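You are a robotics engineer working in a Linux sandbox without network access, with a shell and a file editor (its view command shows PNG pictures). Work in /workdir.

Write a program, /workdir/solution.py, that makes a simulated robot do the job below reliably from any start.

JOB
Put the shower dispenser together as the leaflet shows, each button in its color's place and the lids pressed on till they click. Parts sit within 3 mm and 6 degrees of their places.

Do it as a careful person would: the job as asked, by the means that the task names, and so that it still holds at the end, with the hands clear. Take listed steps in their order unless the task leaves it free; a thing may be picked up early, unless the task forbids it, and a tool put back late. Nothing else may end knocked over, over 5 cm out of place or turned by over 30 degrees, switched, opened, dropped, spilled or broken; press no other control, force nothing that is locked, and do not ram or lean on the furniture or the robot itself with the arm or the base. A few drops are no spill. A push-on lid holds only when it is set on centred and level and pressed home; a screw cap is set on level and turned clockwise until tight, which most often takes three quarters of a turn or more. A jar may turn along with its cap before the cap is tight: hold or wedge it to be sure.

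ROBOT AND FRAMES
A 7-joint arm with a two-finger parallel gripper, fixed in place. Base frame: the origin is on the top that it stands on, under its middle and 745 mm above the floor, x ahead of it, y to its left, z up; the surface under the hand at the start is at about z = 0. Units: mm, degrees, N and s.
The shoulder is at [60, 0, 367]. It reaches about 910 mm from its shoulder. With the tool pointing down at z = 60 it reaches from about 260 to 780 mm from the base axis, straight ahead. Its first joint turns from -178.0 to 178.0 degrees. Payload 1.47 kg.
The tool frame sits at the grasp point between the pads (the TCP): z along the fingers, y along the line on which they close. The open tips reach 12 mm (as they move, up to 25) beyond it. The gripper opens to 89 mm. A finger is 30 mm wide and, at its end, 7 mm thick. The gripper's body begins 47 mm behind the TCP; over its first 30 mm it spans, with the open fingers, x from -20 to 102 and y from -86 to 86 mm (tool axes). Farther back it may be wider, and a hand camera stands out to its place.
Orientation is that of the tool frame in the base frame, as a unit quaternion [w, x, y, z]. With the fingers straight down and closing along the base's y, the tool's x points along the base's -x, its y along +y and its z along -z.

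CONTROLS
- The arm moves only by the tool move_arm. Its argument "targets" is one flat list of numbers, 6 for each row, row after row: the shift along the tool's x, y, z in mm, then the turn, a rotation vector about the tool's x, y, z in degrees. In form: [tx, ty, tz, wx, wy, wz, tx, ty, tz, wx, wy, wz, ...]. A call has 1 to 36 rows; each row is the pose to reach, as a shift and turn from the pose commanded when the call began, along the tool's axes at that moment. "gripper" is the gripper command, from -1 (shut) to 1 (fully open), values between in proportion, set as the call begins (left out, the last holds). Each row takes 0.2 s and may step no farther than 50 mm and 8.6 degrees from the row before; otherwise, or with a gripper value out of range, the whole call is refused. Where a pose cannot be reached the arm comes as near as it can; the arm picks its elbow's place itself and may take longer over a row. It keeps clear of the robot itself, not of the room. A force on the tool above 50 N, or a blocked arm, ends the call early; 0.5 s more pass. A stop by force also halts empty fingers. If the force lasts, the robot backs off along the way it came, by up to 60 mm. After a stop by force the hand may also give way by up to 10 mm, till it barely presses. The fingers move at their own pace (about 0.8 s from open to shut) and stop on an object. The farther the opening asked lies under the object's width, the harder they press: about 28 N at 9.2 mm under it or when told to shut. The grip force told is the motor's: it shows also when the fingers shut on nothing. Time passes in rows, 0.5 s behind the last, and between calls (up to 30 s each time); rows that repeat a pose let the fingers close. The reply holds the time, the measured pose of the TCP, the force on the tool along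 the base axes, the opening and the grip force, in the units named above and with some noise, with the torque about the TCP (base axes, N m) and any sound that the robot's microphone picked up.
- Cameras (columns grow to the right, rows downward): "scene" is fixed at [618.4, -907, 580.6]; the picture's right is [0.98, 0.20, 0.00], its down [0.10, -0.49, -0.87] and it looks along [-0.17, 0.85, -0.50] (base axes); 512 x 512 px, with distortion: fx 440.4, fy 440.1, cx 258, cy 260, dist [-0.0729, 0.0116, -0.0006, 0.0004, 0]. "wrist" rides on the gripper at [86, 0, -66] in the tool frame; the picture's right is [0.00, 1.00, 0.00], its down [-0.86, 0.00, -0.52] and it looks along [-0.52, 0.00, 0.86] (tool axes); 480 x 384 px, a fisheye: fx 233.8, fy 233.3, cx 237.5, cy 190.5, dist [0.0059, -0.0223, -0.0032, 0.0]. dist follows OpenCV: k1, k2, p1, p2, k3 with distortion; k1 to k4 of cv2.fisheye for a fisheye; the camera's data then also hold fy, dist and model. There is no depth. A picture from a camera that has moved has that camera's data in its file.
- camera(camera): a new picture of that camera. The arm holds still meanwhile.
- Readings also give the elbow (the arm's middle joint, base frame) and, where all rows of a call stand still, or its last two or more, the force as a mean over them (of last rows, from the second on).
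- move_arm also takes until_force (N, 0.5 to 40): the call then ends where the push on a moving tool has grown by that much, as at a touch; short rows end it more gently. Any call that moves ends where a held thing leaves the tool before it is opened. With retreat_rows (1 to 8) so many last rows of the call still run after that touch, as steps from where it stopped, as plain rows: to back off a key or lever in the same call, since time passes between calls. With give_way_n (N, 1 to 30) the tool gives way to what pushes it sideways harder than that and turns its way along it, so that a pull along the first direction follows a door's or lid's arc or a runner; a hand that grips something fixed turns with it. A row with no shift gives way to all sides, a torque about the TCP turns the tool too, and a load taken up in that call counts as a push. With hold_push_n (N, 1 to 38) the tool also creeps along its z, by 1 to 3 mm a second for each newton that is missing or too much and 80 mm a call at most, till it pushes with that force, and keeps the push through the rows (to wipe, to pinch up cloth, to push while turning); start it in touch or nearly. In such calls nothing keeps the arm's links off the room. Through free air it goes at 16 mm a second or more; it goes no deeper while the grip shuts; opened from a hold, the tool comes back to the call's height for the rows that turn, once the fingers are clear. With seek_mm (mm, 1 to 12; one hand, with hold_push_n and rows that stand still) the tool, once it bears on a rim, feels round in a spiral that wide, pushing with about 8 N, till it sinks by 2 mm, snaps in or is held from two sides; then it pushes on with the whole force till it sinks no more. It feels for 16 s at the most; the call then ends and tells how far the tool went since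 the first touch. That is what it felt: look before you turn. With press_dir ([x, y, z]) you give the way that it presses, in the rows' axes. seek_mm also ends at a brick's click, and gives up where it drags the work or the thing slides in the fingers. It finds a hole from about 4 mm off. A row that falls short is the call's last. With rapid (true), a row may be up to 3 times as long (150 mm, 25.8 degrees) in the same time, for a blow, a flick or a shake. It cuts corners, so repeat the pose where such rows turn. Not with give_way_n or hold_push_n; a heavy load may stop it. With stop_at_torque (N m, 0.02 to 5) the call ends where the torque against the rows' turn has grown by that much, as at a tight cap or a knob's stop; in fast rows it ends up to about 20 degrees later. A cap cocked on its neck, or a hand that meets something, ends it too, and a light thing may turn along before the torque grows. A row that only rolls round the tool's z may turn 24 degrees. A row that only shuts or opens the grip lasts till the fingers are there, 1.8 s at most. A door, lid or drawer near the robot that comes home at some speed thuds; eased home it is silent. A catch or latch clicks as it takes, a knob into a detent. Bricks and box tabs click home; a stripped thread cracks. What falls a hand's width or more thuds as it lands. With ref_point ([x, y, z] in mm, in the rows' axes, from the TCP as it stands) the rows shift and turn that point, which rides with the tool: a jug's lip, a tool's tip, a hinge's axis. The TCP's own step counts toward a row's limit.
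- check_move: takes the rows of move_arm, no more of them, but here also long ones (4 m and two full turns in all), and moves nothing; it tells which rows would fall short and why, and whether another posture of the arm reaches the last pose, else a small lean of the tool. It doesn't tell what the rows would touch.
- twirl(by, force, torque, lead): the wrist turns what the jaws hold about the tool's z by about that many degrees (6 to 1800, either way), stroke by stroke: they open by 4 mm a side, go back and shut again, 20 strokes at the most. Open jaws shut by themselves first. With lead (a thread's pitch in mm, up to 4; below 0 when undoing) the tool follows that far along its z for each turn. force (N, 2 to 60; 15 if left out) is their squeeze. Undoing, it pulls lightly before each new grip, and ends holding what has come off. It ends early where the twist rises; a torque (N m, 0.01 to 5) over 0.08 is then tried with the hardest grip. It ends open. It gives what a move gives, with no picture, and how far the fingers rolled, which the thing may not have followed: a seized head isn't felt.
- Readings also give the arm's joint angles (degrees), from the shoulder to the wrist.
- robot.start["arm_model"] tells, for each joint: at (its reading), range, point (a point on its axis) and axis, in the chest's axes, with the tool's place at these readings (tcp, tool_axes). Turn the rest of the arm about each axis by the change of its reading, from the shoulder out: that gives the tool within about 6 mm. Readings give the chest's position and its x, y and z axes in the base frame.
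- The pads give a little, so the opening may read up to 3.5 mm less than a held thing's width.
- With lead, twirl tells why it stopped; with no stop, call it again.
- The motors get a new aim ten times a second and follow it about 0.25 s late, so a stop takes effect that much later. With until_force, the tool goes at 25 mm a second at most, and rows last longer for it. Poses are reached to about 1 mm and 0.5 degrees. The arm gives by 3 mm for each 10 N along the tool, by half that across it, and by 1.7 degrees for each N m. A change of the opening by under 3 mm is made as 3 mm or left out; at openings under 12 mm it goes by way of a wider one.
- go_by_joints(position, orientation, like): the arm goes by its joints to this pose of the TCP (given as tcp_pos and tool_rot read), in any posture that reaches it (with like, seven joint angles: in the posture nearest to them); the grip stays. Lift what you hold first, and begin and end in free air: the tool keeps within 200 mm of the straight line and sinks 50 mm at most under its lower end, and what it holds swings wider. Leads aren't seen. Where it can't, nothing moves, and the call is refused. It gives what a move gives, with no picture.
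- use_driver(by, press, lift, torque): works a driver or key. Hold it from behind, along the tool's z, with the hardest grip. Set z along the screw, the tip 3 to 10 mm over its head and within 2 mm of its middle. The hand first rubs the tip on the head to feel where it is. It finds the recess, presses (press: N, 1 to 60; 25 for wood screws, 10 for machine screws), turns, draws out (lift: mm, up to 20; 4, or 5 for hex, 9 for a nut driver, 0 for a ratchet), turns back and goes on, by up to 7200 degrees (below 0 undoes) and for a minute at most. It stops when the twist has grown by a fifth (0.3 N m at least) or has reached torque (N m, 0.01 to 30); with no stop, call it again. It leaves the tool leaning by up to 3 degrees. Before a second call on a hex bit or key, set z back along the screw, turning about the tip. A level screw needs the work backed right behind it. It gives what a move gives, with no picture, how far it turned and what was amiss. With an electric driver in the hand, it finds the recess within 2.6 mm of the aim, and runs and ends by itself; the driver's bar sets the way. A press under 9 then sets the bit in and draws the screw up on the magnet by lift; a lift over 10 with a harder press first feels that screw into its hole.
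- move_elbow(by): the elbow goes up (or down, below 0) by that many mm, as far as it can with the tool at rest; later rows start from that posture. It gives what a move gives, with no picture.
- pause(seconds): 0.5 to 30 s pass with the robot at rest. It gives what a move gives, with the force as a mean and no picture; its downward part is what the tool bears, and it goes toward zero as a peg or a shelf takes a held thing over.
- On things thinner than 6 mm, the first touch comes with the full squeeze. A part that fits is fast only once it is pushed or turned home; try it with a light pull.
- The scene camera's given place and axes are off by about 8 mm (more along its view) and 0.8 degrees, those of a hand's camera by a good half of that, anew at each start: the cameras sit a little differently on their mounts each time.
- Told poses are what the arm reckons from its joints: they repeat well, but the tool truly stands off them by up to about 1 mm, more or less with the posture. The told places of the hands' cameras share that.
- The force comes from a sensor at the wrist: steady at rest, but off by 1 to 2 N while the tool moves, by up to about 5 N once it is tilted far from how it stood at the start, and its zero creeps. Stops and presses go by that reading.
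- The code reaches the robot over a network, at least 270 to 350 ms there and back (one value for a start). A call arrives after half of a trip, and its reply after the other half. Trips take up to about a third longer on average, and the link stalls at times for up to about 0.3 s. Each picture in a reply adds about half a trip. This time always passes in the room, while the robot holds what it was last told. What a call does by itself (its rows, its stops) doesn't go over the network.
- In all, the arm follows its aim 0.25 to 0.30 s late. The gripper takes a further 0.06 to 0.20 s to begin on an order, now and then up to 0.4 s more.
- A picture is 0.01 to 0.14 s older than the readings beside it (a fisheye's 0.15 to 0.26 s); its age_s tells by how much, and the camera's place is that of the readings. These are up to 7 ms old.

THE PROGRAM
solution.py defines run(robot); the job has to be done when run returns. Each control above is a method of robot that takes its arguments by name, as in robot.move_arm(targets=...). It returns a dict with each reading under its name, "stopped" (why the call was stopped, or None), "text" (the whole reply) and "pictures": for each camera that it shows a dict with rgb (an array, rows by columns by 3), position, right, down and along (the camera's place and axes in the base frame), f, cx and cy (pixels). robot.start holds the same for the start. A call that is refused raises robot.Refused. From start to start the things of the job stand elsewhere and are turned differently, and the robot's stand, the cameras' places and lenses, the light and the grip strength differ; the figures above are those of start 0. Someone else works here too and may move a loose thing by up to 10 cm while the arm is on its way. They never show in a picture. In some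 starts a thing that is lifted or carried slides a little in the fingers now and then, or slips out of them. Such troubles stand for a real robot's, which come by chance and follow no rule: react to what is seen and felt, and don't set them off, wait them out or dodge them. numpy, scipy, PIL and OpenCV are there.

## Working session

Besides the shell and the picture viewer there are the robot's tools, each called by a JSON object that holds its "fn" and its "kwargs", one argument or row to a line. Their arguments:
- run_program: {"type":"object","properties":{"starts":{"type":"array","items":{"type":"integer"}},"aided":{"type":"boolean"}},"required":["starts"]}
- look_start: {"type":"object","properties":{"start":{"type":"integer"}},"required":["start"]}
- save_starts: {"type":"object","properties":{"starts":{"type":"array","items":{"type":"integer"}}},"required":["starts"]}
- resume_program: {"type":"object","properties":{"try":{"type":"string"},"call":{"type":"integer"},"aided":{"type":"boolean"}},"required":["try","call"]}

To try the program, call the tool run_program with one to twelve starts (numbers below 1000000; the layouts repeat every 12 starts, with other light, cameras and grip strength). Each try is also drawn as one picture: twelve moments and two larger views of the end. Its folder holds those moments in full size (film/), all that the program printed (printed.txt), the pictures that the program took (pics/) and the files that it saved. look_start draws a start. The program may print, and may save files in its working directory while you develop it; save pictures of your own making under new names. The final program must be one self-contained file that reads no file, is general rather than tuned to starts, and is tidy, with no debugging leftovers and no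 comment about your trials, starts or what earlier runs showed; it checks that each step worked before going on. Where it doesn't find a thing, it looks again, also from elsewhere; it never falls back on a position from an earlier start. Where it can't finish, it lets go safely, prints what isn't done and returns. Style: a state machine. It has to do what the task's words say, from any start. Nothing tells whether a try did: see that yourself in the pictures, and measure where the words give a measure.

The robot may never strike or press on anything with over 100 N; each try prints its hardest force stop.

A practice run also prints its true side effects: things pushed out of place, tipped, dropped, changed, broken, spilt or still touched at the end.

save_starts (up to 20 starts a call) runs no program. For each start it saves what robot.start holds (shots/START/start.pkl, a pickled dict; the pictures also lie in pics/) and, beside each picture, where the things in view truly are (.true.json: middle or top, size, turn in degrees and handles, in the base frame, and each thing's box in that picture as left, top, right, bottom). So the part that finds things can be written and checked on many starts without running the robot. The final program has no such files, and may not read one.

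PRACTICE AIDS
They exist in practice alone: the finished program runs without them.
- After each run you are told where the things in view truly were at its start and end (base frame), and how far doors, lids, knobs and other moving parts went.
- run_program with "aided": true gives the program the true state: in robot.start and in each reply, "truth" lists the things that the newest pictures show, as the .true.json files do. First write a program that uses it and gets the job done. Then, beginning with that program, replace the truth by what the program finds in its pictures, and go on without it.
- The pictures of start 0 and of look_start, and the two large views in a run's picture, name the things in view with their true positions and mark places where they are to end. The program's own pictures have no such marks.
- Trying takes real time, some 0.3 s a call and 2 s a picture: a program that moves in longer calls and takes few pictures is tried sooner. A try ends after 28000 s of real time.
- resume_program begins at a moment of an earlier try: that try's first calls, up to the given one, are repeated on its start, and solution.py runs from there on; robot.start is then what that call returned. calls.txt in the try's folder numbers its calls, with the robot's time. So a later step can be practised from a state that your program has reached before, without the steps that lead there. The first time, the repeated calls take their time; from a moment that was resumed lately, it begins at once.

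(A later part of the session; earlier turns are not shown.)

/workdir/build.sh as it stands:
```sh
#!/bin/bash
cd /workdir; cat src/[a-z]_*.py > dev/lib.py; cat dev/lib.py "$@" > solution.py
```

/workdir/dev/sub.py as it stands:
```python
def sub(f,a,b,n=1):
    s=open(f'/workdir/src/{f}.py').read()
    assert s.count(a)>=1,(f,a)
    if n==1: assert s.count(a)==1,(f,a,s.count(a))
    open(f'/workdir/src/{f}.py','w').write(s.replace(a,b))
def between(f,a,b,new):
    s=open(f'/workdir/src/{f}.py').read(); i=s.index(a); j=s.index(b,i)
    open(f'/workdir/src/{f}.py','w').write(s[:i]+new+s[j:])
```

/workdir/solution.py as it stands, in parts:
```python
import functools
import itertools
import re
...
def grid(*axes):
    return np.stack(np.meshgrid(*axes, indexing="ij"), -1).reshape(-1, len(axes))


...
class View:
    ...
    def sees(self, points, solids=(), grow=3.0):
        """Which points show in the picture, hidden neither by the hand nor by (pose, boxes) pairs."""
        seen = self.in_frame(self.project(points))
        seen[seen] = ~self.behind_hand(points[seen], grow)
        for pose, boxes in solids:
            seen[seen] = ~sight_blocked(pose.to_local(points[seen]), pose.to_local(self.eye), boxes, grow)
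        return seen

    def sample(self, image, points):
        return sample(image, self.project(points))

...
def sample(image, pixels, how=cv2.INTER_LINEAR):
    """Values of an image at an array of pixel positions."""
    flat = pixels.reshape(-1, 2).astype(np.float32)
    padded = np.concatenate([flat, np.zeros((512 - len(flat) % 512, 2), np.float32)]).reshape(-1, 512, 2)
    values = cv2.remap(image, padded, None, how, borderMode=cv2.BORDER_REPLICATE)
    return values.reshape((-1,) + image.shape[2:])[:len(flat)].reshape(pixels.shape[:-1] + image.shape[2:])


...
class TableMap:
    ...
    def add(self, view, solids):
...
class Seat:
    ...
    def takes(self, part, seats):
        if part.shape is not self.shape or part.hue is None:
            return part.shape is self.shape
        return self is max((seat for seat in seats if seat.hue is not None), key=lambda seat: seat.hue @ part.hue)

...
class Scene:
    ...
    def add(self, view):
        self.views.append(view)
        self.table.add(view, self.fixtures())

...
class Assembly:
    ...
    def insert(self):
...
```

```bash
cd /workdir && cat src/c_view.py src/d_plan.py
```

```text
# ---------------------------------------------------------------- pictures

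# The wrist camera in the tool frame; its axes are right, down and along.
WRIST_CAMERA = Pose((86.4, 0.0, -67.0), rot(1, -31.1) @ rot(2, 90))


def finger_reach(opening):
    """How far the fingertips stand beyond the TCP."""
    return np.sqrt(55.0 ** 2 - (opening / 2 - 9) ** 2) - 30


def finger_boxes(opening):
    half, tip = opening / 2, finger_reach(opening)
    right = np.array([[-15.7, 15.7, half, half + 7.2, tip - 46, tip],
                      [-9, 9, half, half + 14, tip - 50, tip - 10],
                      [-16, 16, half - 3, half + 19, tip - 62, tip - 39],
                      [-9, 9, half, half + 32, -90, tip - 50],
                      [-9, 9, half, min(half + 48, 86), -90, tip - 58]])
    left = right[:, [0, 1, 3, 2, 4, 5]] * [1, 1, -1, -1, 1, 1]
    return np.concatenate([right, left])


PALM = np.array([[-20, 32, -51, 51, -100, -47], [-37, 38, -51, 51, -152, -90]], float)
FITTINGS = np.array([[70, 108, -17, 17, -100, -56], [35, 80, -7, 7, -128, -80], [-56, -20, -18, 18, -122, -82]], float)


class View:
    """A picture with its camera.

    `mount` corrects the told camera pose along its own axes; its seventh number is how many
    pixels a bright area spills over a black one."""

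    def __init__(self, picture, opening=None, mount=np.zeros(7)):
        self.rgb = np.asarray(picture["rgb"])
        self.size = np.array(self.rgb.shape[1::-1])
        axes = np.array([picture["right"], picture["down"], picture["along"]], float).T
        self.told = Pose(picture["position"], Rotation.from_matrix(axes).as_matrix())
        self.focal = np.array([picture["f"], picture.get("fy", picture["f"])])
        self.centre = np.array([picture["cx"], picture["cy"]])
        self.dist = np.array(picture.get("dist", np.zeros(5)), float)
        self.fisheye = picture.get("model") == "fisheye"
        self.opening = opening
        self.tool = self.told @ WRIST_CAMERA.inv()
        self.smooth = cv2.GaussianBlur(self.rgb.astype(np.float32), (0, 0), 0.6)
        self.set_mount(mount)

    def set_mount(self, mount):
        self.mount = mount
        self.camera = self.told.nudged(mount[:6])
        self.eye = self.camera.p

    def project(self, points, camera=None):
        local = (camera or self.camera).to_local(points)
        k, across, depth = self.dist, local[..., :2], local[..., 2]
        if self.fisheye:
            r = norm(across) + 1e-9
            t = np.arctan2(r, depth)
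            bent = np.where(t < 1.3, t * np.polyval([k[3], k[2], k[1], k[0], 1], t * t), 9.0)
            return across * (bent / r)[..., None] * self.focal + self.centre
        flat = across / np.maximum(depth, 1e-3)[..., None]
        x, y = flat[..., 0], flat[..., 1]
        r2 = np.minimum(x * x + y * y, 2.0)
        skew = np.stack([2 * k[2] * x * y + k[3] * (r2 + 2 * x * x), k[2] * (r2 + 2 * y * y) + 2 * k[3] * x * y], -1)
        bent = flat * np.polyval([k[4], k[1], k[0], 1], r2)[..., None] + np.clip(skew, -0.1, 0.1)
        return np.clip(bent * self.focal + self.centre, -1e4, 1e4)

    def in_frame(self, pixels, border=3):
        inside = ((pixels > border) & (pixels < self.size - 1 - border)).all(-1)
        return inside & (norm(pixels - self.centre) < 0.51 * self.size[0] - border) if self.fisheye else inside

    def behind_hand(self, points, grow):
        if self.opening is None:
            return np.zeros(len(points), bool)
        hand = np.concatenate([finger_boxes(self.opening), PALM + [0, 4, -4, 4, 0, 4]])
        return sight_blocked(self.tool.to_local(points), self.tool.to_local(self.eye), hand, grow)

    def sees(self, points, solids=(), grow=3.0):
        """Which points show in the picture, hidden neither by the hand nor by (pose, boxes) pairs."""
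        seen = self.in_frame(self.project(points))
        seen[seen] = ~self.behind_hand(points[seen], grow)
        for pose, boxes in solids:
            seen[seen] = ~sight_blocked(pose.to_local(points[seen]), pose.to_local(self.eye), boxes, grow)
        return seen

    def sample(self, image, points):
        return sample(image, self.project(points))

    def chroma(self):
        """Per pixel: warmth (red over blue), lean (magenta over green) and brightness, as logarithms."""
        r, g, b = np.log(cv2.GaussianBlur(self.smooth, (0, 0), 0.6) + 8).transpose(2, 0, 1)
        return np.stack([r - b, r + b - 2 * g, (r + g + b) / 3], -1)

    def bare(self):
        """The chroma that the bare wooden top would have at each pixel."""
        chroma = self.chroma
        warmth, lean = chroma[..., 0], chroma[..., 1]
        brown = (warmth > 0.3) & (warmth < 1.3) & (lean > -0.15) & (lean < 0.35)
        if brown.mean() < 0.01:
            return np.broadcast_to(np.float32([0.7, 0.05, 4.4]), chroma.shape)
        typical = np.median(chroma[brown & (warmth >= np.percentile(warmth[brown], 30))], 0)
        expected = np.broadcast_to(typical, chroma.shape)
        for _ in range(3):
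            ratio = warmth / expected[..., 0]
            wood = (ratio > 0.72) & (ratio < 1.4) & (np.abs(lean - expected[..., 1]) < 0.15)
            wood = cv2.erode(wood.astype(np.float32), np.ones((5, 5)))
            weight = cv2.blur(cv2.blur(wood, (35, 35)), (35, 35))[..., None]
            total = cv2.blur(cv2.blur(chroma * wood[..., None], (35, 35)), (35, 35))
            expected = (total + 0.02 * typical) / (weight + 0.02)
        return expected

    def foreign(self):
        """Per pixel, from 0 where it shows bare wood to 1 where it shows something else."""
        ratio = self.chroma[..., 0] / self.bare[..., 0]
        _, lean, brightness = (self.chroma - self.bare).transpose(2, 0, 1)
        signs = [(0.85 - ratio) / 0.3, (ratio - 1.3) / 0.3, (np.abs(lean) - 0.12) / 0.15, (brightness - 0.3) / 0.25]
        return np.clip(np.max(signs, 0), 0, 1).astype(np.float32)

    def vivid(self):
        """Per pixel, from 0 for wood and greys to 1 for a strong colour."""
        warmth, lean = self.chroma[..., 0], self.chroma[..., 1] - self.bare[..., 1]
        signs = [(warmth / self.bare[..., 0] - 1.25) / 0.3, (np.abs(lean) - 0.2) / 0.2, (-warmth - 0.4) / 0.3]
        return np.clip(np.max(signs, 0), 0, 1).astype(np.float32)

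    def unlike_wall(self):
        """Per pixel, 1 where it is too green or too blue to show a wall."""
        return ((self.chroma[..., 0] < -0.25) | (self.chroma[..., 1] - self.bare[..., 1] < -0.25)).astype(np.float32)


def sample(image, pixels, how=cv2.INTER_LINEAR):
    """Values of an image at an array of pixel positions."""
    flat = pixels.reshape(-1, 2).astype(np.float32)
    padded = np.concatenate([flat, np.zeros((512 - len(flat) % 512, 2), np.float32)]).reshape(-1, 512, 2)
    values = cv2.remap(image, padded, None, how, borderMode=cv2.BORDER_REPLICATE)
    return values.reshape((-1,) + image.shape[2:])[:len(flat)].reshape(pixels.shape[:-1] + image.shape[2:])


# ---------------------------------------------------------------- kinematics and clearance

SHOULDER = np.array([60.0, 0.0, 367.0])
UPPER_ARM = np.array([52.5, 0.0, 293.0])
FOREARM = np.array([77.5, 0.0, -342.5])
WRIST_TO_TCP = np.array([76.0, 0.0, -246.8])
JOINT_LOW = np.array([-175.0, -116, -175, -3, -175, -95, -175])
JOINT_HIGH = np.array([175.0, 118, 175, 181, 175, 178, 175])
CHANCE = np.random.default_rng()
FLIP = np.diag([1.0, -1.0, -1.0])
LINK_BOXES = [np.array([[-35, 90, -55, 55, 130, 335]], float), np.array([[-45, 120, -55, 55, -385, 50]], float),
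              np.array([[-45, 118, -50, 50, -100, 60]], float)]


def tool_axes(heading, lean=0.0):
    """Fingers down, the camera looking towards `heading`; `lean` tips the fingers that way too."""
    return rot(2, heading) @ rot(1, -lean) @ np.diag([-1.0, 1.0, -1.0])


def link_frames(q):
    """Origins and axes of the upper arm, forearm, wrist and tool for rows of joint angles."""
    upper = rot(2, q[:, 0]) @ rot(1, q[:, 1]) @ rot(2, q[:, 2])
    fore = upper @ rot(1, q[:, 3] - 180)
    hand = fore @ rot(2, -q[:, 4]) @ rot(1, q[:, 5])
    elbow = SHOULDER + upper @ UPPER_ARM
    wrist = elbow + fore @ FOREARM
    return [(np.tile(SHOULDER, (len(q), 1)), upper), (elbow, fore), (wrist, hand),
            (wrist + hand @ WRIST_TO_TCP, hand @ rot(2, -q[:, 6]) @ FLIP)]


def tool_at(q):
    origins, axes = link_frames(np.array([q]))[-1]
    return Pose(origins[0], axes[0])


def postures(tool):
    """Joint angles that reach a tool pose, found for a sweep of the last joint, and how awkward they are."""
    q7 = np.arange(-168.0, 169.0, 3.0)
    hand = tool.R @ FLIP @ rot(2, q7)
    span = tool.p - hand @ WRIST_TO_TCP - SHOULDER
    a, b = norm(UPPER_ARM), norm(FOREARM)
    cosine = (a * a + b * b - norm(span) ** 2) / (2 * a * b)
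    q7, hand, span, cosine = (v[np.abs(cosine) < 1] for v in (q7, hand, span, cosine))
    bend = np.degrees(np.arccos(cosine) - np.arcsin(UPPER_ARM[0] / a) - np.arcsin(FOREARM[0] / b))
    fore = rot(1, -bend)
    line = unit(UPPER_ARM + fore @ FOREARM)
    side = np.cross(Y, line)
    span, pitch_axis = unit(span), hand[:, :, 1]
    along = (pitch_axis * span).sum(1)
    across = pitch_axis - along[:, None] * span
    k = -(fore[:, :, 2] * line).sum(1) * along / ((fore[:, :, 2] * side).sum(1) * norm(across) + 1e-9)
    up = unit(Z - span * span[:, 2:])
    found, swivels = [], []
    for sign in (1, -1):
        out = k[:, None] * unit(across) + sign * np.sqrt(np.maximum(1 - k * k, 0))[:, None] * np.cross(span, unit(across))
        upper = np.stack([out, np.cross(span, out), span], -1) @ np.stack([side, np.cross(line, side), line], -2)
        wrist = np.swapaxes(upper @ fore, 1, 2) @ hand
        q1, q2, q3, q5, q6 = np.degrees([
            np.arctan2(upper[:, 1, 2], upper[:, 0, 2]), np.arccos(np.clip(upper[:, 2, 2], -1, 1)),
            np.arctan2(upper[:, 2, 1], -upper[:, 2, 0]), np.arctan2(wrist[:, 0, 1], wrist[:, 1, 1]),
            np.arctan2(-wrist[:, 2, 0], wrist[:, 2, 2])])
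        swivel = np.degrees(np.arccos(np.clip(-(out * up).sum(1), -1, 1)))
        for shoulder in ([q1, q2, q3], [wrap(q1 + 180), -q2, wrap(q3 + 180)]):
            found.append(np.stack([*shoulder, 180 - bend, q5, q6, q7], 1)[np.abs(k) <= 1])
            swivels.append(swivel[np.abs(k) <= 1])
    q, swivel = np.concatenate(found), np.concatenate(swivels)
    room = np.minimum(q - JOINT_LOW, JOINT_HIGH - q)
    cost = ((swivel / 35) ** 2 + (np.maximum(22 - room, 0) ** 2).sum(1) / 150 + (q[:, 2] / 110) ** 2
            + (q[:, 4] / 110) ** 2 + (np.maximum(45 - q[:, 3], 0) / 15) ** 2 + np.clip(6 - np.abs(q[:, 5]) / 6, 0, 3)
            + (q[:, 5] < 0))
    usable = (room > 4).all(1) & (swivel < 75) & (q[:, 3] > 27)
    order = np.argsort(cost[usable])
    return q[usable][order], cost[usable][order]


def placed_boxes(origins, axes, boxes):
    """Centres, axes and half sizes of boxes that ride on each of several frames."""
    centres = origins[:, None] + np.einsum("nij,kj->nki", axes, (boxes[:, 0:6:2] + boxes[:, 1:6:2]) / 2)
    halves = np.tile((boxes[:, 1:6:2] - boxes[:, 0:6:2]) / 2, (len(origins), 1))
    return centres.reshape(-1, 3), np.repeat(axes, len(boxes), 0), halves


class Obstacles:
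    """Boxes to keep off, from (pose, boxes, margin) triples."""

    FAR = 60.0

    def __init__(self, solids):
        self.solids = list(solids)
        parts = [placed_boxes(pose.p[None], pose.R[None], boxes) for pose, boxes, _ in self.solids]
        self.centres, self.axes, self.halves = (np.concatenate(column) for column in zip(*parts))
        self.margins = np.concatenate([np.full(len(boxes), margin) for _, boxes, margin in self.solids])

    def clearance(self, origins, axes, boxes):
        """For each frame, the least gap (by separating axes) between its boxes and the obstacles."""
        centres, frames, halves = placed_boxes(origins, axes, boxes)
        offset = np.einsum("abi,bij->abj", centres[:, None] - self.centres, self.axes)
        rough = norm(np.maximum(np.abs(offset) - self.halves, 0)) - norm(halves)[:, None] - self.margins
        a, b = np.nonzero(rough < self.FAR)
        t, mine, theirs = offset[a, b], halves[a], self.halves[b]
        R = np.swapaxes(self.axes[b], 1, 2) @ frames[a]
        own = np.swapaxes(R, 1, 2)
        crosses = np.cross(np.eye(3)[None, :, None], own[:, None]).reshape(-1, 9, 3)
        tests = unit(np.concatenate([np.broadcast_to(np.eye(3), own.shape), own, crosses], 1))
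        gaps = np.abs(tests @ t[..., None]) - np.abs(tests) @ theirs[..., None] - np.abs(tests @ R) @ mine[..., None]
        gaps = np.where(norm(tests) > 0.5, gaps[..., 0], -np.inf).max(1) - self.margins[b]
        least = np.full(len(origins), self.FAR)
        np.minimum.at(least, a // len(boxes), gaps)
        return least

    def hand_clearance(self, origins, axes, opening, load=None):
        """The same for the hand at some tool frames; `load` is a held shape and its pose in the tool."""
        least = self.clearance(origins, axes, np.concatenate([finger_boxes(opening), PALM, FITTINGS]))
        if load:
            shape, held = load
            least = np.minimum(least, self.clearance(origins + axes @ held.p, axes @ held.R, shape.bulk))
        return least

    def tool_clearance(self, tools, opening, load=None):
        return self.hand_clearance(np.array([t.p for t in tools]), np.array([t.R for t in tools]), opening, load).min()

    def link_clearance(self, q):
        frames = link_frames(q)
        return np.min([self.clearance(*frame, boxes) for frame, boxes in zip(frames, LINK_BOXES)], 0)

    def reach(self, tool, near=None):
        """Postures for a tool pose whose links stay clear, one of each family, the easiest first, with costs."""
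        q, cost = postures(tool)
        if near is not None and len(q):
            apart = posture_gap(q, near)
            q, cost = q[apart < 50], (cost + (apart / 25) ** 2)[apart < 50]
        if not len(q):
            return []
        clear = self.link_clearance(q)
        cost = np.where(clear > 0, cost + (np.maximum(30 - clear, 0) / 15) ** 2, np.inf)
        found = []
        while cost.min() < np.inf and len(found) < 6:
            best = cost.argmin()
            found.append((q[best], cost[best]))
            cost[np.abs(q - q[best]).max(1) < 100] = np.inf
        return found

    def joint_path(self, start, goal, opening, load, allowed):
        """A free path through `allowed` postures, from two trees grown towards each other, or None.

        With a load it keeps low, so that a part that slips does not fall far."""
        ends = np.array([start, goal])
        hand_margin = min(15.0, self.hand_clearance(*link_frames(ends)[-1], opening, load).min() - 4)
        link_margin = min(8.0, self.link_clearance(ends).min() - 4)

        def advance(a, b, obstacles=self):
            """The postures on the line from a to b as far as it is free, and whether that is all the way."""
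            q = np.linspace(a, b, int(joint_travel(a, b) / 25) + 2)[1:]
            for first in range(0, len(q), 12):
                some = q[first:first + 12]
                clear = ((obstacles.hand_clearance(*link_frames(some)[-1], opening, load) > hand_margin)
                         & (obstacles.link_clearance(some) > link_margin) & allowed(some))
                if not clear.all():
                    return q[:first + clear.argmin()], False
            return q, True

        if not allowed(ends).all():
            return None
        path = [start, goal]
        if not advance(start, goal)[1]:
            found = itertools.takewhile(bool, (grown(ends, advance) for _ in range(3 if load else 1)))
            path = min((shortened(way, lambda a, b: advance(a, b)[1]) for way in found),
                       key=lambda way: joint_travel(np.array(way[:-1]), way[1:]).sum(), default=None)
        if path and load:
            wide = Obstacles((pose, boxes, margin + 20 * (boxes is not GROUND)) for pose, boxes, margin in self.solids)
            path = sunk(path, lambda a, b: advance(a, b, wide)[1])
        return path


class Tree:
    """Postures that are joined to a root by free lines."""

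    def __init__(self, root, advance):
        self.nodes, self.parents, self.advance = root[None], [None], advance

    def grow(self, aim):
        """Grows from the nearest node towards a posture; returns whether it got there."""
        parent = joint_travel(self.nodes, aim).argmin()
        line, arrived = self.advance(self.nodes[parent], aim)
        for node in line[::-8][::-1] if arrived else line[-2::-8][::-1]:
            self.nodes = np.vstack([self.nodes, node])
            self.parents.append(parent)
            parent = len(self.nodes) - 1
        return arrived

    def branch(self):
        """The postures from the newest node to the root."""
        chain = [len(self.nodes) - 1]
        while chain[-1]:
            chain.append(self.parents[chain[-1]])
        return list(self.nodes[chain])


def easy_postures(ends, count=900):
    """Random postures: all round the shoulder with the fingers down, and about the line between two postures."""
    q = CHANCE.uniform([-172, -45, 0, 70, 0, 0, ends[:, 6].min()], [172, 40, 0, 172, 0, 0, ends[:, 6].max()], (count, 7))
    q[:, 2] = CHANCE.normal(0, 35, count)
    down = link_frames(q)[1][1][:, 2]
    q[:, 4], q[:, 5] = np.degrees([np.arctan2(-down[:, 1], down[:, 0]), np.arccos(down[:, 2])])
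    between = ends[0] + np.clip(CHANCE.uniform(-0.3, 1.3, (count, 1)), 0, 1) * (ends[1] - ends[0])
    between += CHANCE.normal(0, [1, 1, 1, 1, 0.7, 1, 0.7], (count, 7)) * np.linspace(10, 35, count)[:, None]
    q = np.stack([between, q], 1).reshape(-1, 7)
    return q[((q > JOINT_LOW) & (q < JOINT_HIGH)).all(1)]


def grown(ends, advance):
    """A path on which two trees from two postures meet, or None."""
    trees = [Tree(end, advance) for end in ends]
    for aim in easy_postures(ends):
        small, large = sorted(trees, key=lambda tree: len(tree.nodes))
        count = len(small.nodes)
        small.grow(aim)
        if len(small.nodes) > count and large.grow(small.nodes[-1]):
            return trees[0].branch()[::-1] + trees[1].branch()[1:]
    return None


def shortened(path, free):
    """A path pulled tighter: its corners are drawn towards the line between their neighbours, or left out."""
    for _ in range(4):
        for k in range(len(path) - 2, 0, -1):
            before, corner, after = path[k - 1:k + 2]
            if free(before, after):
                del path[k]
                continue
            share = joint_travel(before, corner) / (joint_travel(before, corner) + joint_travel(corner, after))
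            pull = before + share * (after - before) - corner
            for mask in (0.5, np.arange(7) >= 4, np.arange(7) == 6, 0.6 * (np.arange(7) % 2), 0.6 * (np.arange(7) % 2 == 0)):
                if free(before, path[k] + mask * pull) and free(path[k] + mask * pull, after):
                    path[k], pull = path[k] + mask * pull, (1 - mask) * pull
    return path


def lowered(q, drop):
    """A posture near by that holds the tool lower, or the same posture if there is none."""
    goal, low = tool_at(q).shifted(-drop * Z), q
    for _ in range(4):
        tool = tool_at(low)
        J = np.array([tool.twist_to(tool_at(low + step)) for step in np.eye(7)]).T
        low = low + np.linalg.pinv(J, 1e-3) @ tool.twist_to(goal)
    within = (low > JOINT_LOW + 4).all() and (low < JOINT_HIGH - 4).all() and low[3] > 27
    return low if within and np.abs(low - q).max() < 25 and max(tool_at(low).gap(goal)) < 5 else q


def sunk(path, free):
    """A path that is drawn down wherever there is room under it."""
    nodes = [path[0]]
    for start, end in zip(path, path[1:]):
        tcp = link_frames(np.linspace(start, end, 9))[-1][0]
        nodes += list(np.linspace(start, end, int(norm(np.diff(tcp, axis=0)).sum() / 110) + 2)[1:])
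    for drop in (50, 50, 50, 25, 25, 12):
        for k in range(1, len(nodes) - 1):
            low = lowered(nodes[k], drop)
            if free(nodes[k - 1], low) and free(low, nodes[k + 1]):
                nodes[k] = low
    for k in range(len(nodes) - 2, 0, -1):
        before, node, after = nodes[k - 1:k + 2]
        straight = joint_travel(before, node) + joint_travel(node, after) < joint_travel(before, after) + 0.01
        if straight or tool_at((before + after) / 2).p[2] < tool_at(node).p[2] + 20 and free(before, after):
            del nodes[k]
    return nodes


def posture_gap(q, other):
    """The largest joint difference; joints 1 and 3 count as one while they line up."""
    step = q - other
    apart = np.abs(step)
    apart[:, 0] = np.abs(step[:, 0] + step[:, 2] * np.cos(np.radians(other[1])))
    apart[:, 2] *= max(abs(np.sin(np.radians(other[1]))), 0.3)
    return apart.max(1)


def joint_travel(start, end):
    """A rough bound in mm on how far the hand moves between two postures."""
    return norm((end - start) * [9, 9, 7, 8, 4, 5, 2])
```

```bash
cd /workdir && cat src/f_table.py src/g_fit.py src/h_find.py; sed -n 98,118p src/j_scene.py
```

```text
# ---------------------------------------------------------------- the table top

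BASE = Pose()
SURVEY_HEIGHT = 470.0


class TableMap:
    """Where the wooden top lies and where things stand on it, gathered from several pictures.

    A cell is `covered` if all pictures of it show something else than wood, and `suspect` if all but one do."""

    CELL, HALF = 5.0, 1100.0

    def __init__(self):
        axis = np.arange(-self.HALF, self.HALF + 1, self.CELL)
        self.shape = (len(axis), len(axis))
        self.points = grid(axis, axis, [2.0])
        self.wood = np.zeros(len(self.points), bool)
        self.open = np.zeros(len(self.points), bool)
        self.frame, self.half = BASE, np.zeros(2)
        self.forget()

    def forget(self):
        """Drops what is known of the things on the top."""
        self.covered, self.suspect = np.ones((2, len(self.points)), np.float32)
        self.looks = np.zeros(len(self.points))

    def add(self, view, solids):
        slant = norm(self.points[:, :2] - view.eye[:2]) / view.eye[2]
        cells = np.flatnonzero(slant < (2.2 if view.fisheye else 5.0))
        cells = cells[view.sees(self.points[cells], solids)]
        self.wood[cells] |= view.sample(view.foreign, self.points[cells]) < 0.3
        self.open[cells] |= view.sample(view.unlike_wall, self.points[cells]) > 0.5
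        if view.fisheye:
            cells = cells[slant[cells] < 1.2]
            foreign = view.sample(cv2.dilate(view.foreign, np.ones((3, 3))), self.points[cells])
            self.covered[cells], self.suspect[cells], _ = np.sort([self.covered[cells], self.suspect[cells], foreign], 0)
            self.looks[cells] += 1
        self._outline()

    def _outline(self):
        wood = cv2.morphologyEx(self.wood.reshape(self.shape).astype(np.uint8), cv2.MORPH_OPEN, np.ones((7, 7)))
        _, labels = cv2.connectedComponents(cv2.dilate(wood, np.ones((9, 9))))
        labels = labels.ravel() * wood.ravel()
        near = labels[(norm(self.points) < 700) & (labels > 0)]
        if not len(near):
            return
        top = self.points[labels == np.bincount(near).argmax(), :2]
        _, _, angle = cv2.minAreaRect(top.astype(np.float32))
        local = top @ rot(2, angle)[:2, :2]
        low, high = np.percentile(local, [0.3, 99.7], axis=0)
        self.frame = Pose.flat(0, 0, angle) @ Pose((*(low + high) / 2, 0))
        self.half = (high - low) / 2

    def match(self, inside, outside, free):
        """The pose at which the box `inside` lies best on covered, `free` cells and the box `outside` on wood."""
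        known = (self.looks > 0) & (self.inset(self.points) > 0)
        covered = np.where(known, np.where(free, 2 * self.covered - 1, -1), 0).astype(np.float32).reshape(self.shape)
        wood = np.where(known, 1 - self.covered, 0).astype(np.float32).reshape(self.shape)
        axis = np.arange(-280, 281, self.CELL)
        offsets, best = grid(axis, axis, [1.0]), (-np.inf, None)
        for yaw in range(0, 360, 3):
            core, rim = (box_distance(offsets @ rot(2, yaw), np.array([[*box, 0, 2.0]])) < 0 for box in (inside, outside))
            kernels = [(k / k.sum()).astype(np.float32).reshape(len(axis), -1) for k in (core, rim & ~core)]
            score = (cv2.filter2D(covered, -1, kernels[0]) + 0.5 * cv2.filter2D(wood, -1, kernels[1])).ravel()
            if score.max() > best[0]:
                best = score.max(), Pose.flat(*self.points[score.argmax(), :2], yaw)
        return best[1]

    def thickness(self, cells):
        """How deep each cell lies inside a set of cells."""
        depth = cv2.distanceTransform(cells.reshape(self.shape).astype(np.uint8), cv2.DIST_L2, 5)
        return cv2.blur(depth, (3, 3)).ravel() * cells

    def inset(self, points):
        """How far points lie inside the table's edges."""
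        return (self.half - np.abs(self.frame.to_local(points)[..., :2])).min(-1)

    def surround(self):
        """Low boxes all round the top, which hide whatever shows past its edges."""
        (x, y), far = self.half, 3000.0
        return self.frame, np.array([[x, far, -far, far, -9, 3], [-far, -x, -far, far, -9, 3],
                                     [-far, far, y, far, -9, 3], [-far, far, -far, -y, -9, 3]])

    def walls(self):
        """Boxes beyond the edges: a wall right there, unless the floor or another table was seen past the edge."""
        plate, seen = self.frame.to_local(box_corners(MOUNT[0])), self.frame.to_local(self.points[self.open])
        walls = []
        for axis, sign in itertools.product((0, 1), (-1, 1)):
            beyond = sign * seen[:, axis] - self.half[axis]
            past = (beyond > 100) & (beyond < 200) & (np.abs(seen[:, 1 - axis]) < self.half[1 - axis])
            clear = past.sum() * self.CELL ** 2 > 15000
            if (sign * plate[:, axis]).max() > self.half[axis] - 30:
                limits = [(450 if clear else 280, 2000)]
            else:
                limits = [(50, 290), (170, 2000)] if clear else [(15, 2000)]
            for gap, height in limits:
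                box = np.array([-3000.0, 3000, -3000, 3000, -100, height])
                box[2 * axis:2 * axis + 2] = sorted([sign * (self.half[axis] + gap), sign * 3000])
                walls.append(box)
        return np.array(walls)

    def survey_poses(self, focus, radius, solids):
        """Overhead tool poses with the area in mm^2 that each would show of the top not yet seen twice, best first."""
        wanted = (self.looks < 2) & (self.inset(self.points) > 20) & (norm(self.points - focus) < radius)
        points = self.points[wanted & (norm(self.points - SHOULDER * X) < 920)][::23]
        choices = []
        for bearing, reach in itertools.product(range(0, 360, 15), (260, 330, 450, 600, 720)):
            R = tool_axes(bearing + 180, -31.0 if reach > 400 else -18.0)
            eye = SHOULDER * X + rot(2, bearing) @ X * reach + SURVEY_HEIGHT * Z
            tool = Pose(eye - R @ WRIST_CAMERA.p, R)
            sight = (tool @ WRIST_CAMERA).to_local(points)
            slope = sight[:, :2] / np.maximum(sight[:, 2:], 1)
            slant = norm(points[:, :2] - eye[:2]) / eye[2]
            seen = (slant < 1.0) & (slope[:, 1] > -0.95) & (slope[:, 1] < 0.45)
            for pose, boxes in solids:
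                seen[seen] = ~sight_blocked(pose.to_local(points[seen]), pose.to_local(eye), boxes, 3.0)
            if self.inset(eye) > 0:
                choices.append(((1.2 - 0.4 * slant[seen]).sum() * 23 * self.CELL ** 2, tool))
        return sorted(choices, key=lambda choice: -choice[0])


# ---------------------------------------------------------------- fitting shapes to edges

ON_TABLE = np.array([10.0, 10.0, 0.4, 0.15, 0.15, 15.0])
FLAT = np.array([10.0, 10.0, 0.005, 0.002, 0.002, 15.0])
MOUNT_SPREAD = np.array([4.0, 4.0, 7.0, 0.5, 0.5, 0.5, 1.0])
VIEW_SPREAD = np.array([0.3, 0.3, 0.3, 0.05, 0.05, 0.05])
WIDE_REACHES = (8, 6, 4, 3, 2, 1.5)


class Marks:
    """The edges found in a picture, within `reach` pixels of where a shape's own edges should show."""

    def __init__(self, view, shape, pose, reach, solids=()):
        eye = pose.to_local(view.eye)
        points, facing, contour = shape.outline(eye)
        shown = np.flatnonzero(facing)
        shown = shown[~sight_blocked(shape.point[shown], eye, shape.boxes, -0.15)]
        shown = shown[view.sees(pose.to_world(points[shown]), solids, grow=1.5)]
        pixels = view.project(pose.to_world(points[shown]))
        along = view.project(pose.to_world(points[shown] + shape.tangent[shown])) - pixels
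        normal = unit(along)[:, ::-1] * [1, -1]
        keep = (norm(along) > 0.25 * view.focal[0] / norm(points[shown] - eye)) & view.in_frame(pixels, reach + 3)
        keep &= ~self._crowded(pixels, normal, shape.edge[shown], contour[shown])
        self.view, self.index = view, shown[keep]
        self.points, self.normal, self.contour = points[self.index], normal[keep], contour[self.index]
        self.offset, self.strength, self.contrast = self._search(view.smooth, pixels[keep], self.normal, reach)
        self.found = pixels[keep] + self.normal * self.offset[:, None]

    @staticmethod
    def _crowded(pixels, normal, edge, contour):
        """Marks too close beside another edge to be told from it; a contour prevails over a crease."""
        crowded = np.zeros(len(pixels), bool)
        a, b = cKDTree(pixels).query_pairs(5.0, output_type="ndarray").T
        gap = np.abs(((pixels[a] - pixels[b]) * normal[a]).sum(1))
        beside = (edge[a] != edge[b]) & (np.abs((normal[a] * normal[b]).sum(1)) > 0.8) & (gap < 2.5)
        crowded[a[beside & ~contour[a]]] = crowded[b[beside & ~contour[b]]] = True
        return crowded

    @staticmethod
    def _search(image, pixels, normal, reach):
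        steps = np.arange(-reach - 2, reach + 2.01, 0.25)
        line = pixels[:, None] + normal[:, None] * steps[:, None]
        aside = (normal[:, ::-1] * [1, -1])[:, None]
        profile = sum(sample(image, line + k * aside, cv2.INTER_CUBIC) for k in (-1, 0, 1)) / 3
        slope, steps = norm(profile[:, 4:] - profile[:, :-4]), steps[2:-2]
        peaks = (slope[:, 1:-1] >= slope[:, :-2]) & (slope[:, 1:-1] > slope[:, 2:]) & (np.abs(steps[1:-1]) <= reach)
        merit = peaks * slope[:, 1:-1] * np.exp(-1.1 * (steps[1:-1] / reach) ** 2)
        rows, best = np.arange(len(pixels))[:, None], merit.argmax(1)[:, None] + 1
        window = np.clip(best + np.arange(-5, 6), 0, len(steps) - 1)
        weight = np.maximum(slope[rows, window] - 0.5 * slope[rows, best], 0) + 1e-9
        sides = profile[rows, np.clip(best + [-5, 9], 0, len(steps) + 3)].mean(-1) + 10
        strength = slope[rows, best][:, 0] / (sides.mean(1) + 30) * (merit.max(1) > 0)
        return (weight * steps[window]).sum(1) / weight.sum(1), strength, (sides[:, 1] - sides[:, 0]) / sides.sum(1)

    @property
    def weight(self):
        return np.clip((self.strength - 0.04) / 0.2, 0, 1)

    @property
    def agreement(self):
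        """Per mark, from 0 to 1: how clearly an edge shows right where it should."""
        miss = self.offset + self.view.mount[6] * self.contrast
        return np.clip((self.strength - 0.03) / 0.09, 0, 1) * np.exp(-0.5 * (miss / 0.9) ** 2)

    def linearise(self, pose, camera, spill):
        """Residuals in pixels, their gradients by the marks' places, and those places."""
        world = pose.to_world(self.points)
        moved = self.view.project(world[:, None] + np.vstack([np.zeros(3), 0.1 * np.eye(3)]), camera)
        across = ((moved - self.found[:, None]) * self.normal[:, None]).sum(-1)
        return across[:, 0] - spill * self.contrast, (across[:, 1:] - across[:, :1]) / 0.1, world


def twist_gradient(gradient, world, frame):
    """Gradients by a shift and a turn of points along the axes of a frame."""
    local = gradient @ frame.R
    return np.hstack([local, np.radians(np.cross(frame.to_local(world), local))])


def agreement(shape, pose, views, solids=()):
    """The share of a shape's visible contours that show in the pictures, and how many marks there are."""
    marks = [Marks(view, shape, pose, 2.0, solids) for view in views]
    values = np.concatenate([m.agreement[m.contour] for m in marks])
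    return values.sum() / (len(values) + 3), len(values)


def fit(shape, pose, views, solids=(), spread=ON_TABLE, frame=None, reaches=(4, 3, 2, 1.5), calibrate=False):
    """The pose that lays a shape's edges best on those in the pictures.

    It may shift and turn along the axes of `frame` by about `spread`. With `calibrate` the
    camera's mount is fitted too, and set in the views."""
    frame = frame or Pose(pose.to_world(shape.middle) * [1, 1, 0])
    relative, mount = frame.inv() @ pose, views[0].mount
    prior = np.concatenate([np.zeros(6), mount * (not calibrate), np.zeros(6 * len(views))])
    spreads = np.concatenate([spread, MOUNT_SPREAD if calibrate else [1e-3] * 6 + [0.2],
                              np.tile(VIEW_SPREAD if len(views) > 1 else [1e-3] * 6, len(views))])
    x = np.concatenate([np.zeros(6), mount, np.zeros(6 * len(views))])
    for reach in reaches:
        marks = [Marks(view, shape, frame.nudged(x[:6]) @ relative, reach, solids) for view in views]
        for _ in range(3):
            moved = frame.nudged(x[:6])
            matrix, vector = np.diag(spreads ** -2.0), (x - prior) / spreads ** 2
            for k, mark in enumerate(marks):
                columns = np.r_[0:13, 13 + 6 * k:19 + 6 * k]
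                camera = mark.view.told.nudged(x[6:12]).nudged(x[columns[13:]])
                residual, gradient, world = mark.linearise(moved @ relative, camera, x[12])
                by_camera = -twist_gradient(gradient, world, camera)
                J = np.hstack([twist_gradient(gradient, world, moved), by_camera, -mark.contrast[:, None], by_camera])
                weight = mark.weight / (1 + (residual / (0.4 * reach)) ** 2) ** 2
                matrix[np.ix_(columns, columns)] += J.T @ (J * weight[:, None])
                vector[columns] += J.T @ (weight * residual)
            x = x - np.linalg.solve(matrix, vector)
        if calibrate:
            for view in views:
                view.set_mount(x[6:13])
    return frame.nudged(x[:6]) @ relative


# ---------------------------------------------------------------- finding things

KIT = (PUMP, BUTTON, CHAMBER, LID)


def clearest(views, point, solids, count):
    """The pictures that show a point on the table from nearest by."""
    around = point + grid([-25, 25], [-25, 25], [15])
    showing = [view for view in views if view.sees(around, solids).mean() > 0.7]
    return sorted(showing, key=lambda view: norm((view.eye - point) * [1.5, 1.5, 1]))[:count]


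class Patch:
    """A picture laid flat around a spot on the table, to try silhouettes on."""

    CELL, SIZE, SLIDE = 1.5, 200, 16

    def __init__(self, view, spot, solids):
        self.eye, self.spot, self.level = view.eye, spot, spot[2] + 20
        axis = (np.arange(self.SIZE) - self.SIZE / 2) * self.CELL
        points = grid(axis, axis, [self.level]) + [*spot[:2], 0]
        behind = points + (points - self.eye) * 18 / (self.eye[2] - self.level)
        seen = view.sees(behind[::2], solids, grow=0.5).repeat(2)
        foreign, vivid = view.sample(view.foreign, points), view.sample(view.vivid, points)
        self.evidence = [(np.where(seen, value - 0.6, -0.03)).astype(np.float32).reshape(self.SIZE, -1)
                         for value in (foreign - vivid, 0.55 * foreign + 0.45 * vivid - 0.35 * (foreign - vivid))]

    def scores(self, shape, pose):
        """The area in mm^2 that speaks for the shape's silhouette, for small shifts of the pose."""
        corners = pose.to_world(shape.corners)
        flat = self.eye[:2] + (corners - self.eye)[:, :2] * (self.level - self.eye[2]) / (corners[:, 2:] - self.eye[2])
        pixels = np.clip((flat - self.spot[:2]) / self.CELL + self.SIZE / 2, self.SLIDE, self.SIZE - self.SLIDE - 2)
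        low, high = pixels.min(0).astype(int), pixels.max(0).astype(int) + 2
        mask = np.zeros(high - low, np.float32)
        for box in ((pixels - low)[:, ::-1] * 16).astype(np.int32).reshape(-1, 8, 2):
            cv2.fillConvexPoly(mask, cv2.convexHull(box), 1.0, cv2.LINE_4, 4)
        (r0, c0), (r1, c1) = low - self.SLIDE, high + self.SLIDE
        return cv2.matchTemplate(self.evidence[shape is BUTTON][r0:r1, c0:c1], mask, cv2.TM_CCORR) * self.CELL ** 2


def guesses(patches, shape, rest):
    """The best poses of a shape in one of its rests, one for each quarter turn, with their scores."""
    found, spot = [], patches[0].spot
    for yaw in range(0, 360 // (shape.symmetry if rest == 0 else 1), 10):
        pose = shape.resting(rest, spot, yaw)
        scores = sum(patch.scores(shape, pose) for patch in patches) / len(patches)
        shift = (np.array(np.unravel_index(scores.argmax(), scores.shape)) - Patch.SLIDE) * Patch.CELL
        found.append((float(scores.max()), pose.shifted([*shift, 0])))
    best = int(np.argmax([score for score, _ in found]))
    quarters = [[found[(best + quarter + k) % len(found)] for k in (-1, 0, 1)] for quarter in range(0, len(found), 9)]
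    return [max(quarter, key=lambda guess: guess[0]) for quarter in quarters]


def hue(pairs):
    """The direction of the strong colour at some points, from (view, points) pairs; None if there is none."""
    weights = np.concatenate([view.sample(view.vivid, points) for view, points in pairs])
    chroma = np.concatenate([view.sample(view.chroma, points)[:, :2] for view, points in pairs])
    return unit(weights @ (chroma - [0.15, 0])) if weights.mean() > 0.1 else None


def detail(shape, pose, views, solids=()):
    """How well a shape's signs show as they should, per picture; below 0 if they speak against the pose."""
    total = 0.0
    for view, (normal, line, aside, stands_out) in itertools.product(views, shape.signs):
        sight = pose.to_local(view.eye) - line.mean(0)
        lines = pose.to_world([line, line + aside, line - aside])
        if unit(sight) @ normal > 0.25 and view.sees(np.vstack(lines), solids, grow=1.0).all():
            tones = np.log(view.sample(view.smooth, lines) + 8).mean(1)
            contrast = np.clip((norm(tones[1:] - tones[0]).min() - 0.32) / 0.12, -1, 1)
            total += (contrast if stands_out else -contrast) * min(unit(sight) @ normal * 400 / norm(sight), 1)
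    return total / len(views)


def oriented(shape, pose, views, solids, margin):
    """A pose, or that quarter turn of it for which the shape's keys show more clearly by some margin."""
    def clearness(turned):
        marks = [Marks(view, shape, turned, 2.0, solids) for view in views]
        return np.mean([(m.agreement[shape.on_key[m.index]] - 0.3).sum() for m in marks]) + margin * (turned is pose)

    return max([pose] + [pose @ Pose.flat(0, 0, yaw) for yaw in (90, 180, 270)], key=clearness)


class Part:
    """A loose part on a surface at some `level`; `seat` is set if it lies astray close to that seat."""

    def __init__(self, shape, pose, level=0.0, seat=None):
        self.shape, self.pose, self.level, self.seat = shape, pose, level, seat
        self.hue = seat and seat.hue
        self.examined = level > 0

    @property
    def spot(self):
        return np.array([*self.pose.to_world(self.shape.middle)[:2], self.level])


def recognise(spot, views, solids, shapes=KIT):
    """The part that lies near a spot on a level surface, or None."""
    if not views:
        return None
    patches = [Patch(view, spot, solids) for view in views]
    around = spot + grid(np.linspace(-20, 20, 9), np.linspace(-20, 20, 9), [10])
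    vivid = np.mean([view.sample(view.vivid, around) for view in views])
    shapes = [shape for shape in shapes if (vivid > 0.02 if shape is BUTTON else vivid < 0.25)]
    trials = [(score * (1.0 if rest == 0 else 0.9), shape, rest, pose) for shape in shapes
              for rest in range(len(shape.rests)) for score, pose in guesses(patches, shape, rest)]
    trials.sort(key=lambda trial: -trial[0])
    best = (0.0, None)
    for _, shape, rest, pose in [trial for trial in trials[:12] if trial[0] > max(0.7 * trials[0][0], 100)]:
        pose = fit(shape, pose, views, solids, reaches=(3, 2, 1.5))
        area = np.mean([patch.scores(shape, pose)[Patch.SLIDE, Patch.SLIDE] for patch in patches])
        share = agreement(shape, pose, views, solids)[0]
        merit = area * (1.0 + share + 0.2 * detail(shape, pose, views, solids)) * (1.0 if rest == 0 else 0.9)
        if share > 0.35 and area > 0.1 * shape.radius ** 2 and merit > best[0]:
            best = merit, Part(shape, pose, spot[2])
    part = best[1]
    if part and part.shape is BUTTON:
        inside = part.pose.to_world(grid(np.linspace(-18, 18, 7), [-4, 4], [6, 15, 24]))
        part.hue = hue([(view, inside) for view in views])
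        return None if part.hue is None else part
    if part:
        part.pose = fit(part.shape, oriented(part.shape, part.pose, views, solids, 3.0), views, solids, reaches=(2, 1.5))
    return part
            return False
        solids = [(BASE, MOUNT)] + (self.built() if self.stand else [])
        views = [view for view in self.views if view.sees(pose.to_world(shape.corners), solids).mean() > 0.6]
        return not views or agreement(shape, fit(shape, pose, views, solids), views, solids)[0] > least

    def refit_stand(self, views):
        stand = fit(STAND, self.stand, views, [(BASE, MOUNT), *self.built()], FLAT)
        if agreement(STAND, stand, views, [(BASE, MOUNT), *self.built()])[0] < 0.4:
            raise Setback("the stand is not where it was seen", around(self.stand.p))
        self.stand = stand

    def screens(self, without=None):
        """What hides things on the stand."""
        return [(BASE, MOUNT), (self.stand, STAND.boxes[:3])] + [
            (self.stand @ seat.local, seat.shape.boxes) for seat in self.seats if seat.filled and seat is not without]

    def shows(self, seat, pose, views):
        """How well pictures show the part of a seat at some pose, from 0 to 1. A lid has to hide what is under it."""
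        share = agreement(seat.shape, pose, views, self.screens(seat))[0]
        if seat.shape is LID:
            top = pose.to_world(grid(np.linspace(-19, 19, 9), np.linspace(-19, 19, 9), [21]))
```

```bash
cd /workdir && python3 - <<'E'
import sys; sys.path.insert(0,'dev')
from sub import *
sub('a_geom', 'import functools\n', '''"""Puts the shower dispenser together in the leaflet's order: pumps, buttons, chambers, lids.

The wrist camera maps the table, and box models of the stand, the leaflet and the parts are fitted to the edges in
its pictures. Each part is picked, turned by setting it down if need be, carried along a free path, lowered into its
seat by feel and checked in a picture. `Assembly` at the end of the file is the state machine that does this.
Units are mm, degrees and N."""

import functools
''')
sub('h_find', """    around = point + grid([-25, 25], [-25, 25], [15])
    showing = [view for view in views if view.sees(around, solids).mean() > 0.7]""", """    square = point + grid([-25, 25], [-25, 25], [15])
    showing = [view for view in views if view.sees(square, solids).mean() > 0.7]""")
sub('h_find', """    around = spot + grid(np.linspace(-20, 20, 9), np.linspace(-20, 20, 9), [10])
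    vivid = np.mean([view.sample(view.vivid, around) for view in views])""", """    square = spot + grid(np.linspace(-20, 20, 9), np.linspace(-20, 20, 9), [10])
    vivid = np.mean([view.sample(view.vivid, square) for view in views])""")
sub('j_scene', """        return self is max((seat for seat in seats if seat.hue is not None), key=lambda seat: seat.hue @ part.hue)""",
"""        coloured = [seat for seat in seats if seat.hue is not None]
        return self is max(coloured, key=lambda seat: seat.hue @ part.hue, default=None)""")
E
./build.sh; python3 - <<'E'
import ast,re,collections
src=open('/workdir/solution.py').read(); t=ast.parse(src)
names=collections.Counter(re.findall(r'[A-Za-z_]\w*',src))
defs=set()
for n in ast.walk(t):
    if isinstance(n,(ast.FunctionDef,ast.ClassDef)): defs.add(n.name)
    if isinstance(n,ast.Name) and isinstance(n.ctx,ast.Store): defs.add(n.id)
    if isinstance(n,ast.Attribute) and isinstance(n.ctx,ast.Store): defs.add(n.attr)
print('once:',[d for d in defs if names[d]<2])
# unused args/locals
for f in ast.walk(t):
    if isinstance(f,ast.FunctionDef):
        loads={n.id for n in ast.walk(f) if isinstance(n,ast.Name) and isinstance(n.ctx,ast.Load)}
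        st={n.id for n in ast.walk(f) if isinstance(n,ast.Name) and isinstance(n.ctx,ast.Store)}|{a.arg for a in f.args.args}
        u=st-loads-{'_','self'}
        if u: print(f.name,u)
attrs_load={n.attr for n in ast.walk(t) if isinstance(n,ast.Attribute) and isinstance(n.ctx,ast.Load)}
print('attrs never read',{n.attr for n in ast.walk(t) if isinstance(n,ast.Attribute) and isinstance(n.ctx,ast.Store)}-attrs_load)
print(max(len(l) for l in src.split('\n')), sum(len(l)>120 for l in src.split('\n')), len(src.split('\n')))
E
cat runs/044_start57/calls.txt | tail -3; ls /workdir
```

```text
once: ['__matmul__', '__str__']
attrs never read set()
131 23 2136
625 1066.6 s go_by_joints
626 1066.9 s camera
627 1069.6 s move_arm
build.sh
dev
pics
runs
shots
solution.py
src
start0
tmp
```

```bash
cd /workdir && cat dev/t59.py | head -30; OMP_NUM_THREADS=1 python3 dev/t59.py 2>&1 | tail -40 | cut -c1-220
```

```text
import re,glob,numpy as np
np.set_printoptions(precision=0,suppress=True)
for f in sorted(glob.glob('/workdir/runs/*/log.txt')):
    L=open(f).read().split('\n')
    for i,l in enumerate(L):
        if l.startswith('SETBACK') and 'slipped' in l:
            name=l.split()[2]
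            mv=[k for k in range(i) if '->' in L[k]][-2:]
            P=[np.array(re.search(r'-> \[([^\]]*)\]',L[k]).group(1).split(),float) for k in mv]
            T=[int(re.search(r' (\d+)s ',L[k]).group(1)) for k in mv]
            st=[L[k].split()[0] for k in range(i) if L[k] and L[k][0] not in ' S'][-1]
            kind='joints' if 'go_by' in L[mv[1]] else 'rows'
            nxt=[L[k] for k in range(i,len(L)) if L[k].startswith('     parts')][:1]
            prv=[L[k] for k in range(i) if L[k].startswith('     parts')][-1:]
            found=''
            if nxt:
                c=[p for p in eval(nxt[0][11:nxt[0].rindex('missing')]) if p[0]==name]; old=[p for p in eval(prv[0][11:prv[0].rindex('missing')]) if p[0]==name]
                c=[p for p in c if all(np.hypot(p[1]-o[1],p[2]-o[2])>6 for o in old)]
                if c:
                    p=min(c,key=lambda p:np.hypot(p[1]-P[1][0],p[2]-P[1][1])); found=f'landed {np.array(p[1:3])-P[1][:2]} d={np.hypot(p[1]-P[1][0],p[2]-P[1][1]):.0f} {p[4:] or "upright"}'
            print(f[14:-8],name,st,kind,P[0],'step',P[1]-P[0],f'{T[1]-T[0]}s z={P[1][2]:.0f}',found)
019_start1 pump carry joints [125. 303. 149.] step [ 240. -282.   -2.] 4s z=147 
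019_start1 lid set_down rows [400.  -0. 151.] step [ -0.   0. -60.] 2s z=90 landed [-41.  -1.] d=41 upright
019_start1 lid carry joints [514.  -5. 151.] step [-7. 93. 29.] 3s z=180 
025_start18 button pick rows [ 231. -291.   32.] step [-41. -34.  93.] 1s z=125 landed [34. 26.] d=44 upright
026_start21 button carry joints [192. 370. 152.] step [ 55. -46.   1.] 4s z=153 landed [-3.  7.] d=8 upright
027_start29 button carry joints [622.  63. 151.] step [-287.  233.   15.] 4s z=166 landed [ 7. -0.] d=7 upright
027_start29 lid put_aside rows [328. 514. 232.] step [92. 41. 20.] 5s z=252 
029_start25 pump carry rows [497.  98. 182.] step [ 23. 168.  54.] 5s z=236 landed [136.   5.] d=136 upright
029_start26 button pick rows [  20. -560.   33.] step [  0.   1. 120.] 2s z=152 landed [0. 1.] d=1 upright
029_start26 button pick rows [  94. -500.   33.] step [ -1.  -0. 120.] 2s z=152 landed [-13.  -7.] d=15 ([0.0, -1.0, -0.0],)
029_start26 button set_down rows [  20. -564.  151.] step [ -2.   0. -92.] 2s z=58 landed [ 3. 88.] d=88 ([0.0, -1.0, -0.0],)
029_start26 button set_down rows [  20. -564.  150.] step [ -1.   0. -95.] 2s z=56 landed [ 7. 50.] d=51 ([0.0, -1.0, -0.0],)
030_start23 chamber pick rows [443. 492.  84.] step [ -0.   1. 106.] 2s z=190 landed [109.  21.] d=111 ([0.0, -1.0, -0.0],)
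030_start26 button carry joints [ 108. -365.  152.] step [ 43. -28.  18.] 3s z=170 landed [-29. -28.] d=40 ([-0.0, -1.0, 0.0],)
032_start36 pump pick rows [506. 175.  35.] step [ -0.  -0. 121.] 2s z=156 landed [27. 46.] d=54 ([-1.0, -0.0, 0.0],)
032_start36 chamber carry joints [ 755. -251.  204.] step [-82.  22.  56.] 3s z=260 landed [10. -6.] d=12 upright
032_start36 lid carry joints [756. -58. 151.] step [ -97. -120.  100.] 4s z=251 landed [-27.  -7.] d=28 upright
034_start44 chamber carry joints [ 459. -503.  204.] step [-18. -49.  84.] 2s z=288 
034_start49 chamber insert rows [350. 255. 207.] step [ 0.  0. -4.] 1s z=203 
034_start49 chamber carry joints [574. 286. 257.] step [-185.    4.   14.] 2s z=270 landed [-45. 315.] d=318 ([-1.0, -0.0, -0.0],)
035_start0 button DROP rows [ 348. -131.  167.] step [0. 0. 0.] 2s z=167 
035_start10 chamber DROP rows [266. 266. 291.] step [0. 0. 0.] 2s z=291 
035_start4 button DROP rows [452. 113. 160.] step [0. 0. 0.] 1s z=160 
035_start4 button DROP rows [429.  10. 166.] step [ 0. -0.  0.] 2s z=166 landed [78. 14.] d=79 ([-0.0, -1.0, -0.0],)
035_start5 button DROP rows [306. 384. 166.] step [0. 0. 0.] 2s z=166 landed [ 77. -59.] d=97 ([1.0, -0.0, -0.0],)
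035_start5 chamber DROP rows [305. 385. 254.] step [0. 0. 0.] 2s z=254 landed [166. 128.] d=210 ([-1.0, 0.0, -0.0],)
035_start5 chamber DROP rows [315. 344. 281.] step [0. 0. 0.] 2s z=281 landed [361.   8.] d=361 ([1.0, -0.0, 0.0],)
035_start8 pump DROP rows [ 241. -273.  175.] step [0. 0. 0.] 2s z=175 
035_start8 pump DROP rows [ 242. -194.  175.] step [0. 0. 0.] 2s z=175 
035_start8 chamber DROP rows [ 320. -293.  239.] step [0. 0. 0.] 2s z=239 landed [152. -63.] d=165 ([1.0, 0.0, 0.0],)
035_start8 chamber DROP rows [ 205. -246.  266.] step [0. 0. 0.] 1s z=266 
035_start9 lid DROP rows [350. 214. 246.] step [0. 0. 0.] 2s z=246 landed [  4. -77.] d=77 upright
035_start9 lid DROP rows [359. 298. 246.] step [ 0. -0.  0.] 2s z=246 landed [-2.  1.] d=2 upright
Traceback (most recent call last):
  File "/workdir/dev/t59.py", line 17, in <module>
    c=[p for p in eval(nxt[0][11:nxt[0].rindex('missing')]) if p[0]==name]; old=[p for p in eval(prv[0][11:prv[0].rindex('missing')]) if p[0]==name]
                                                                                                 ~~~^^^
IndexError: list index out of range
```

```bash
cd /workdir && ./build.sh dev/dbg.py && df -h /workdir | tail -1
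```

```text
/dev/vda        252G   12G   70G  15% /
```

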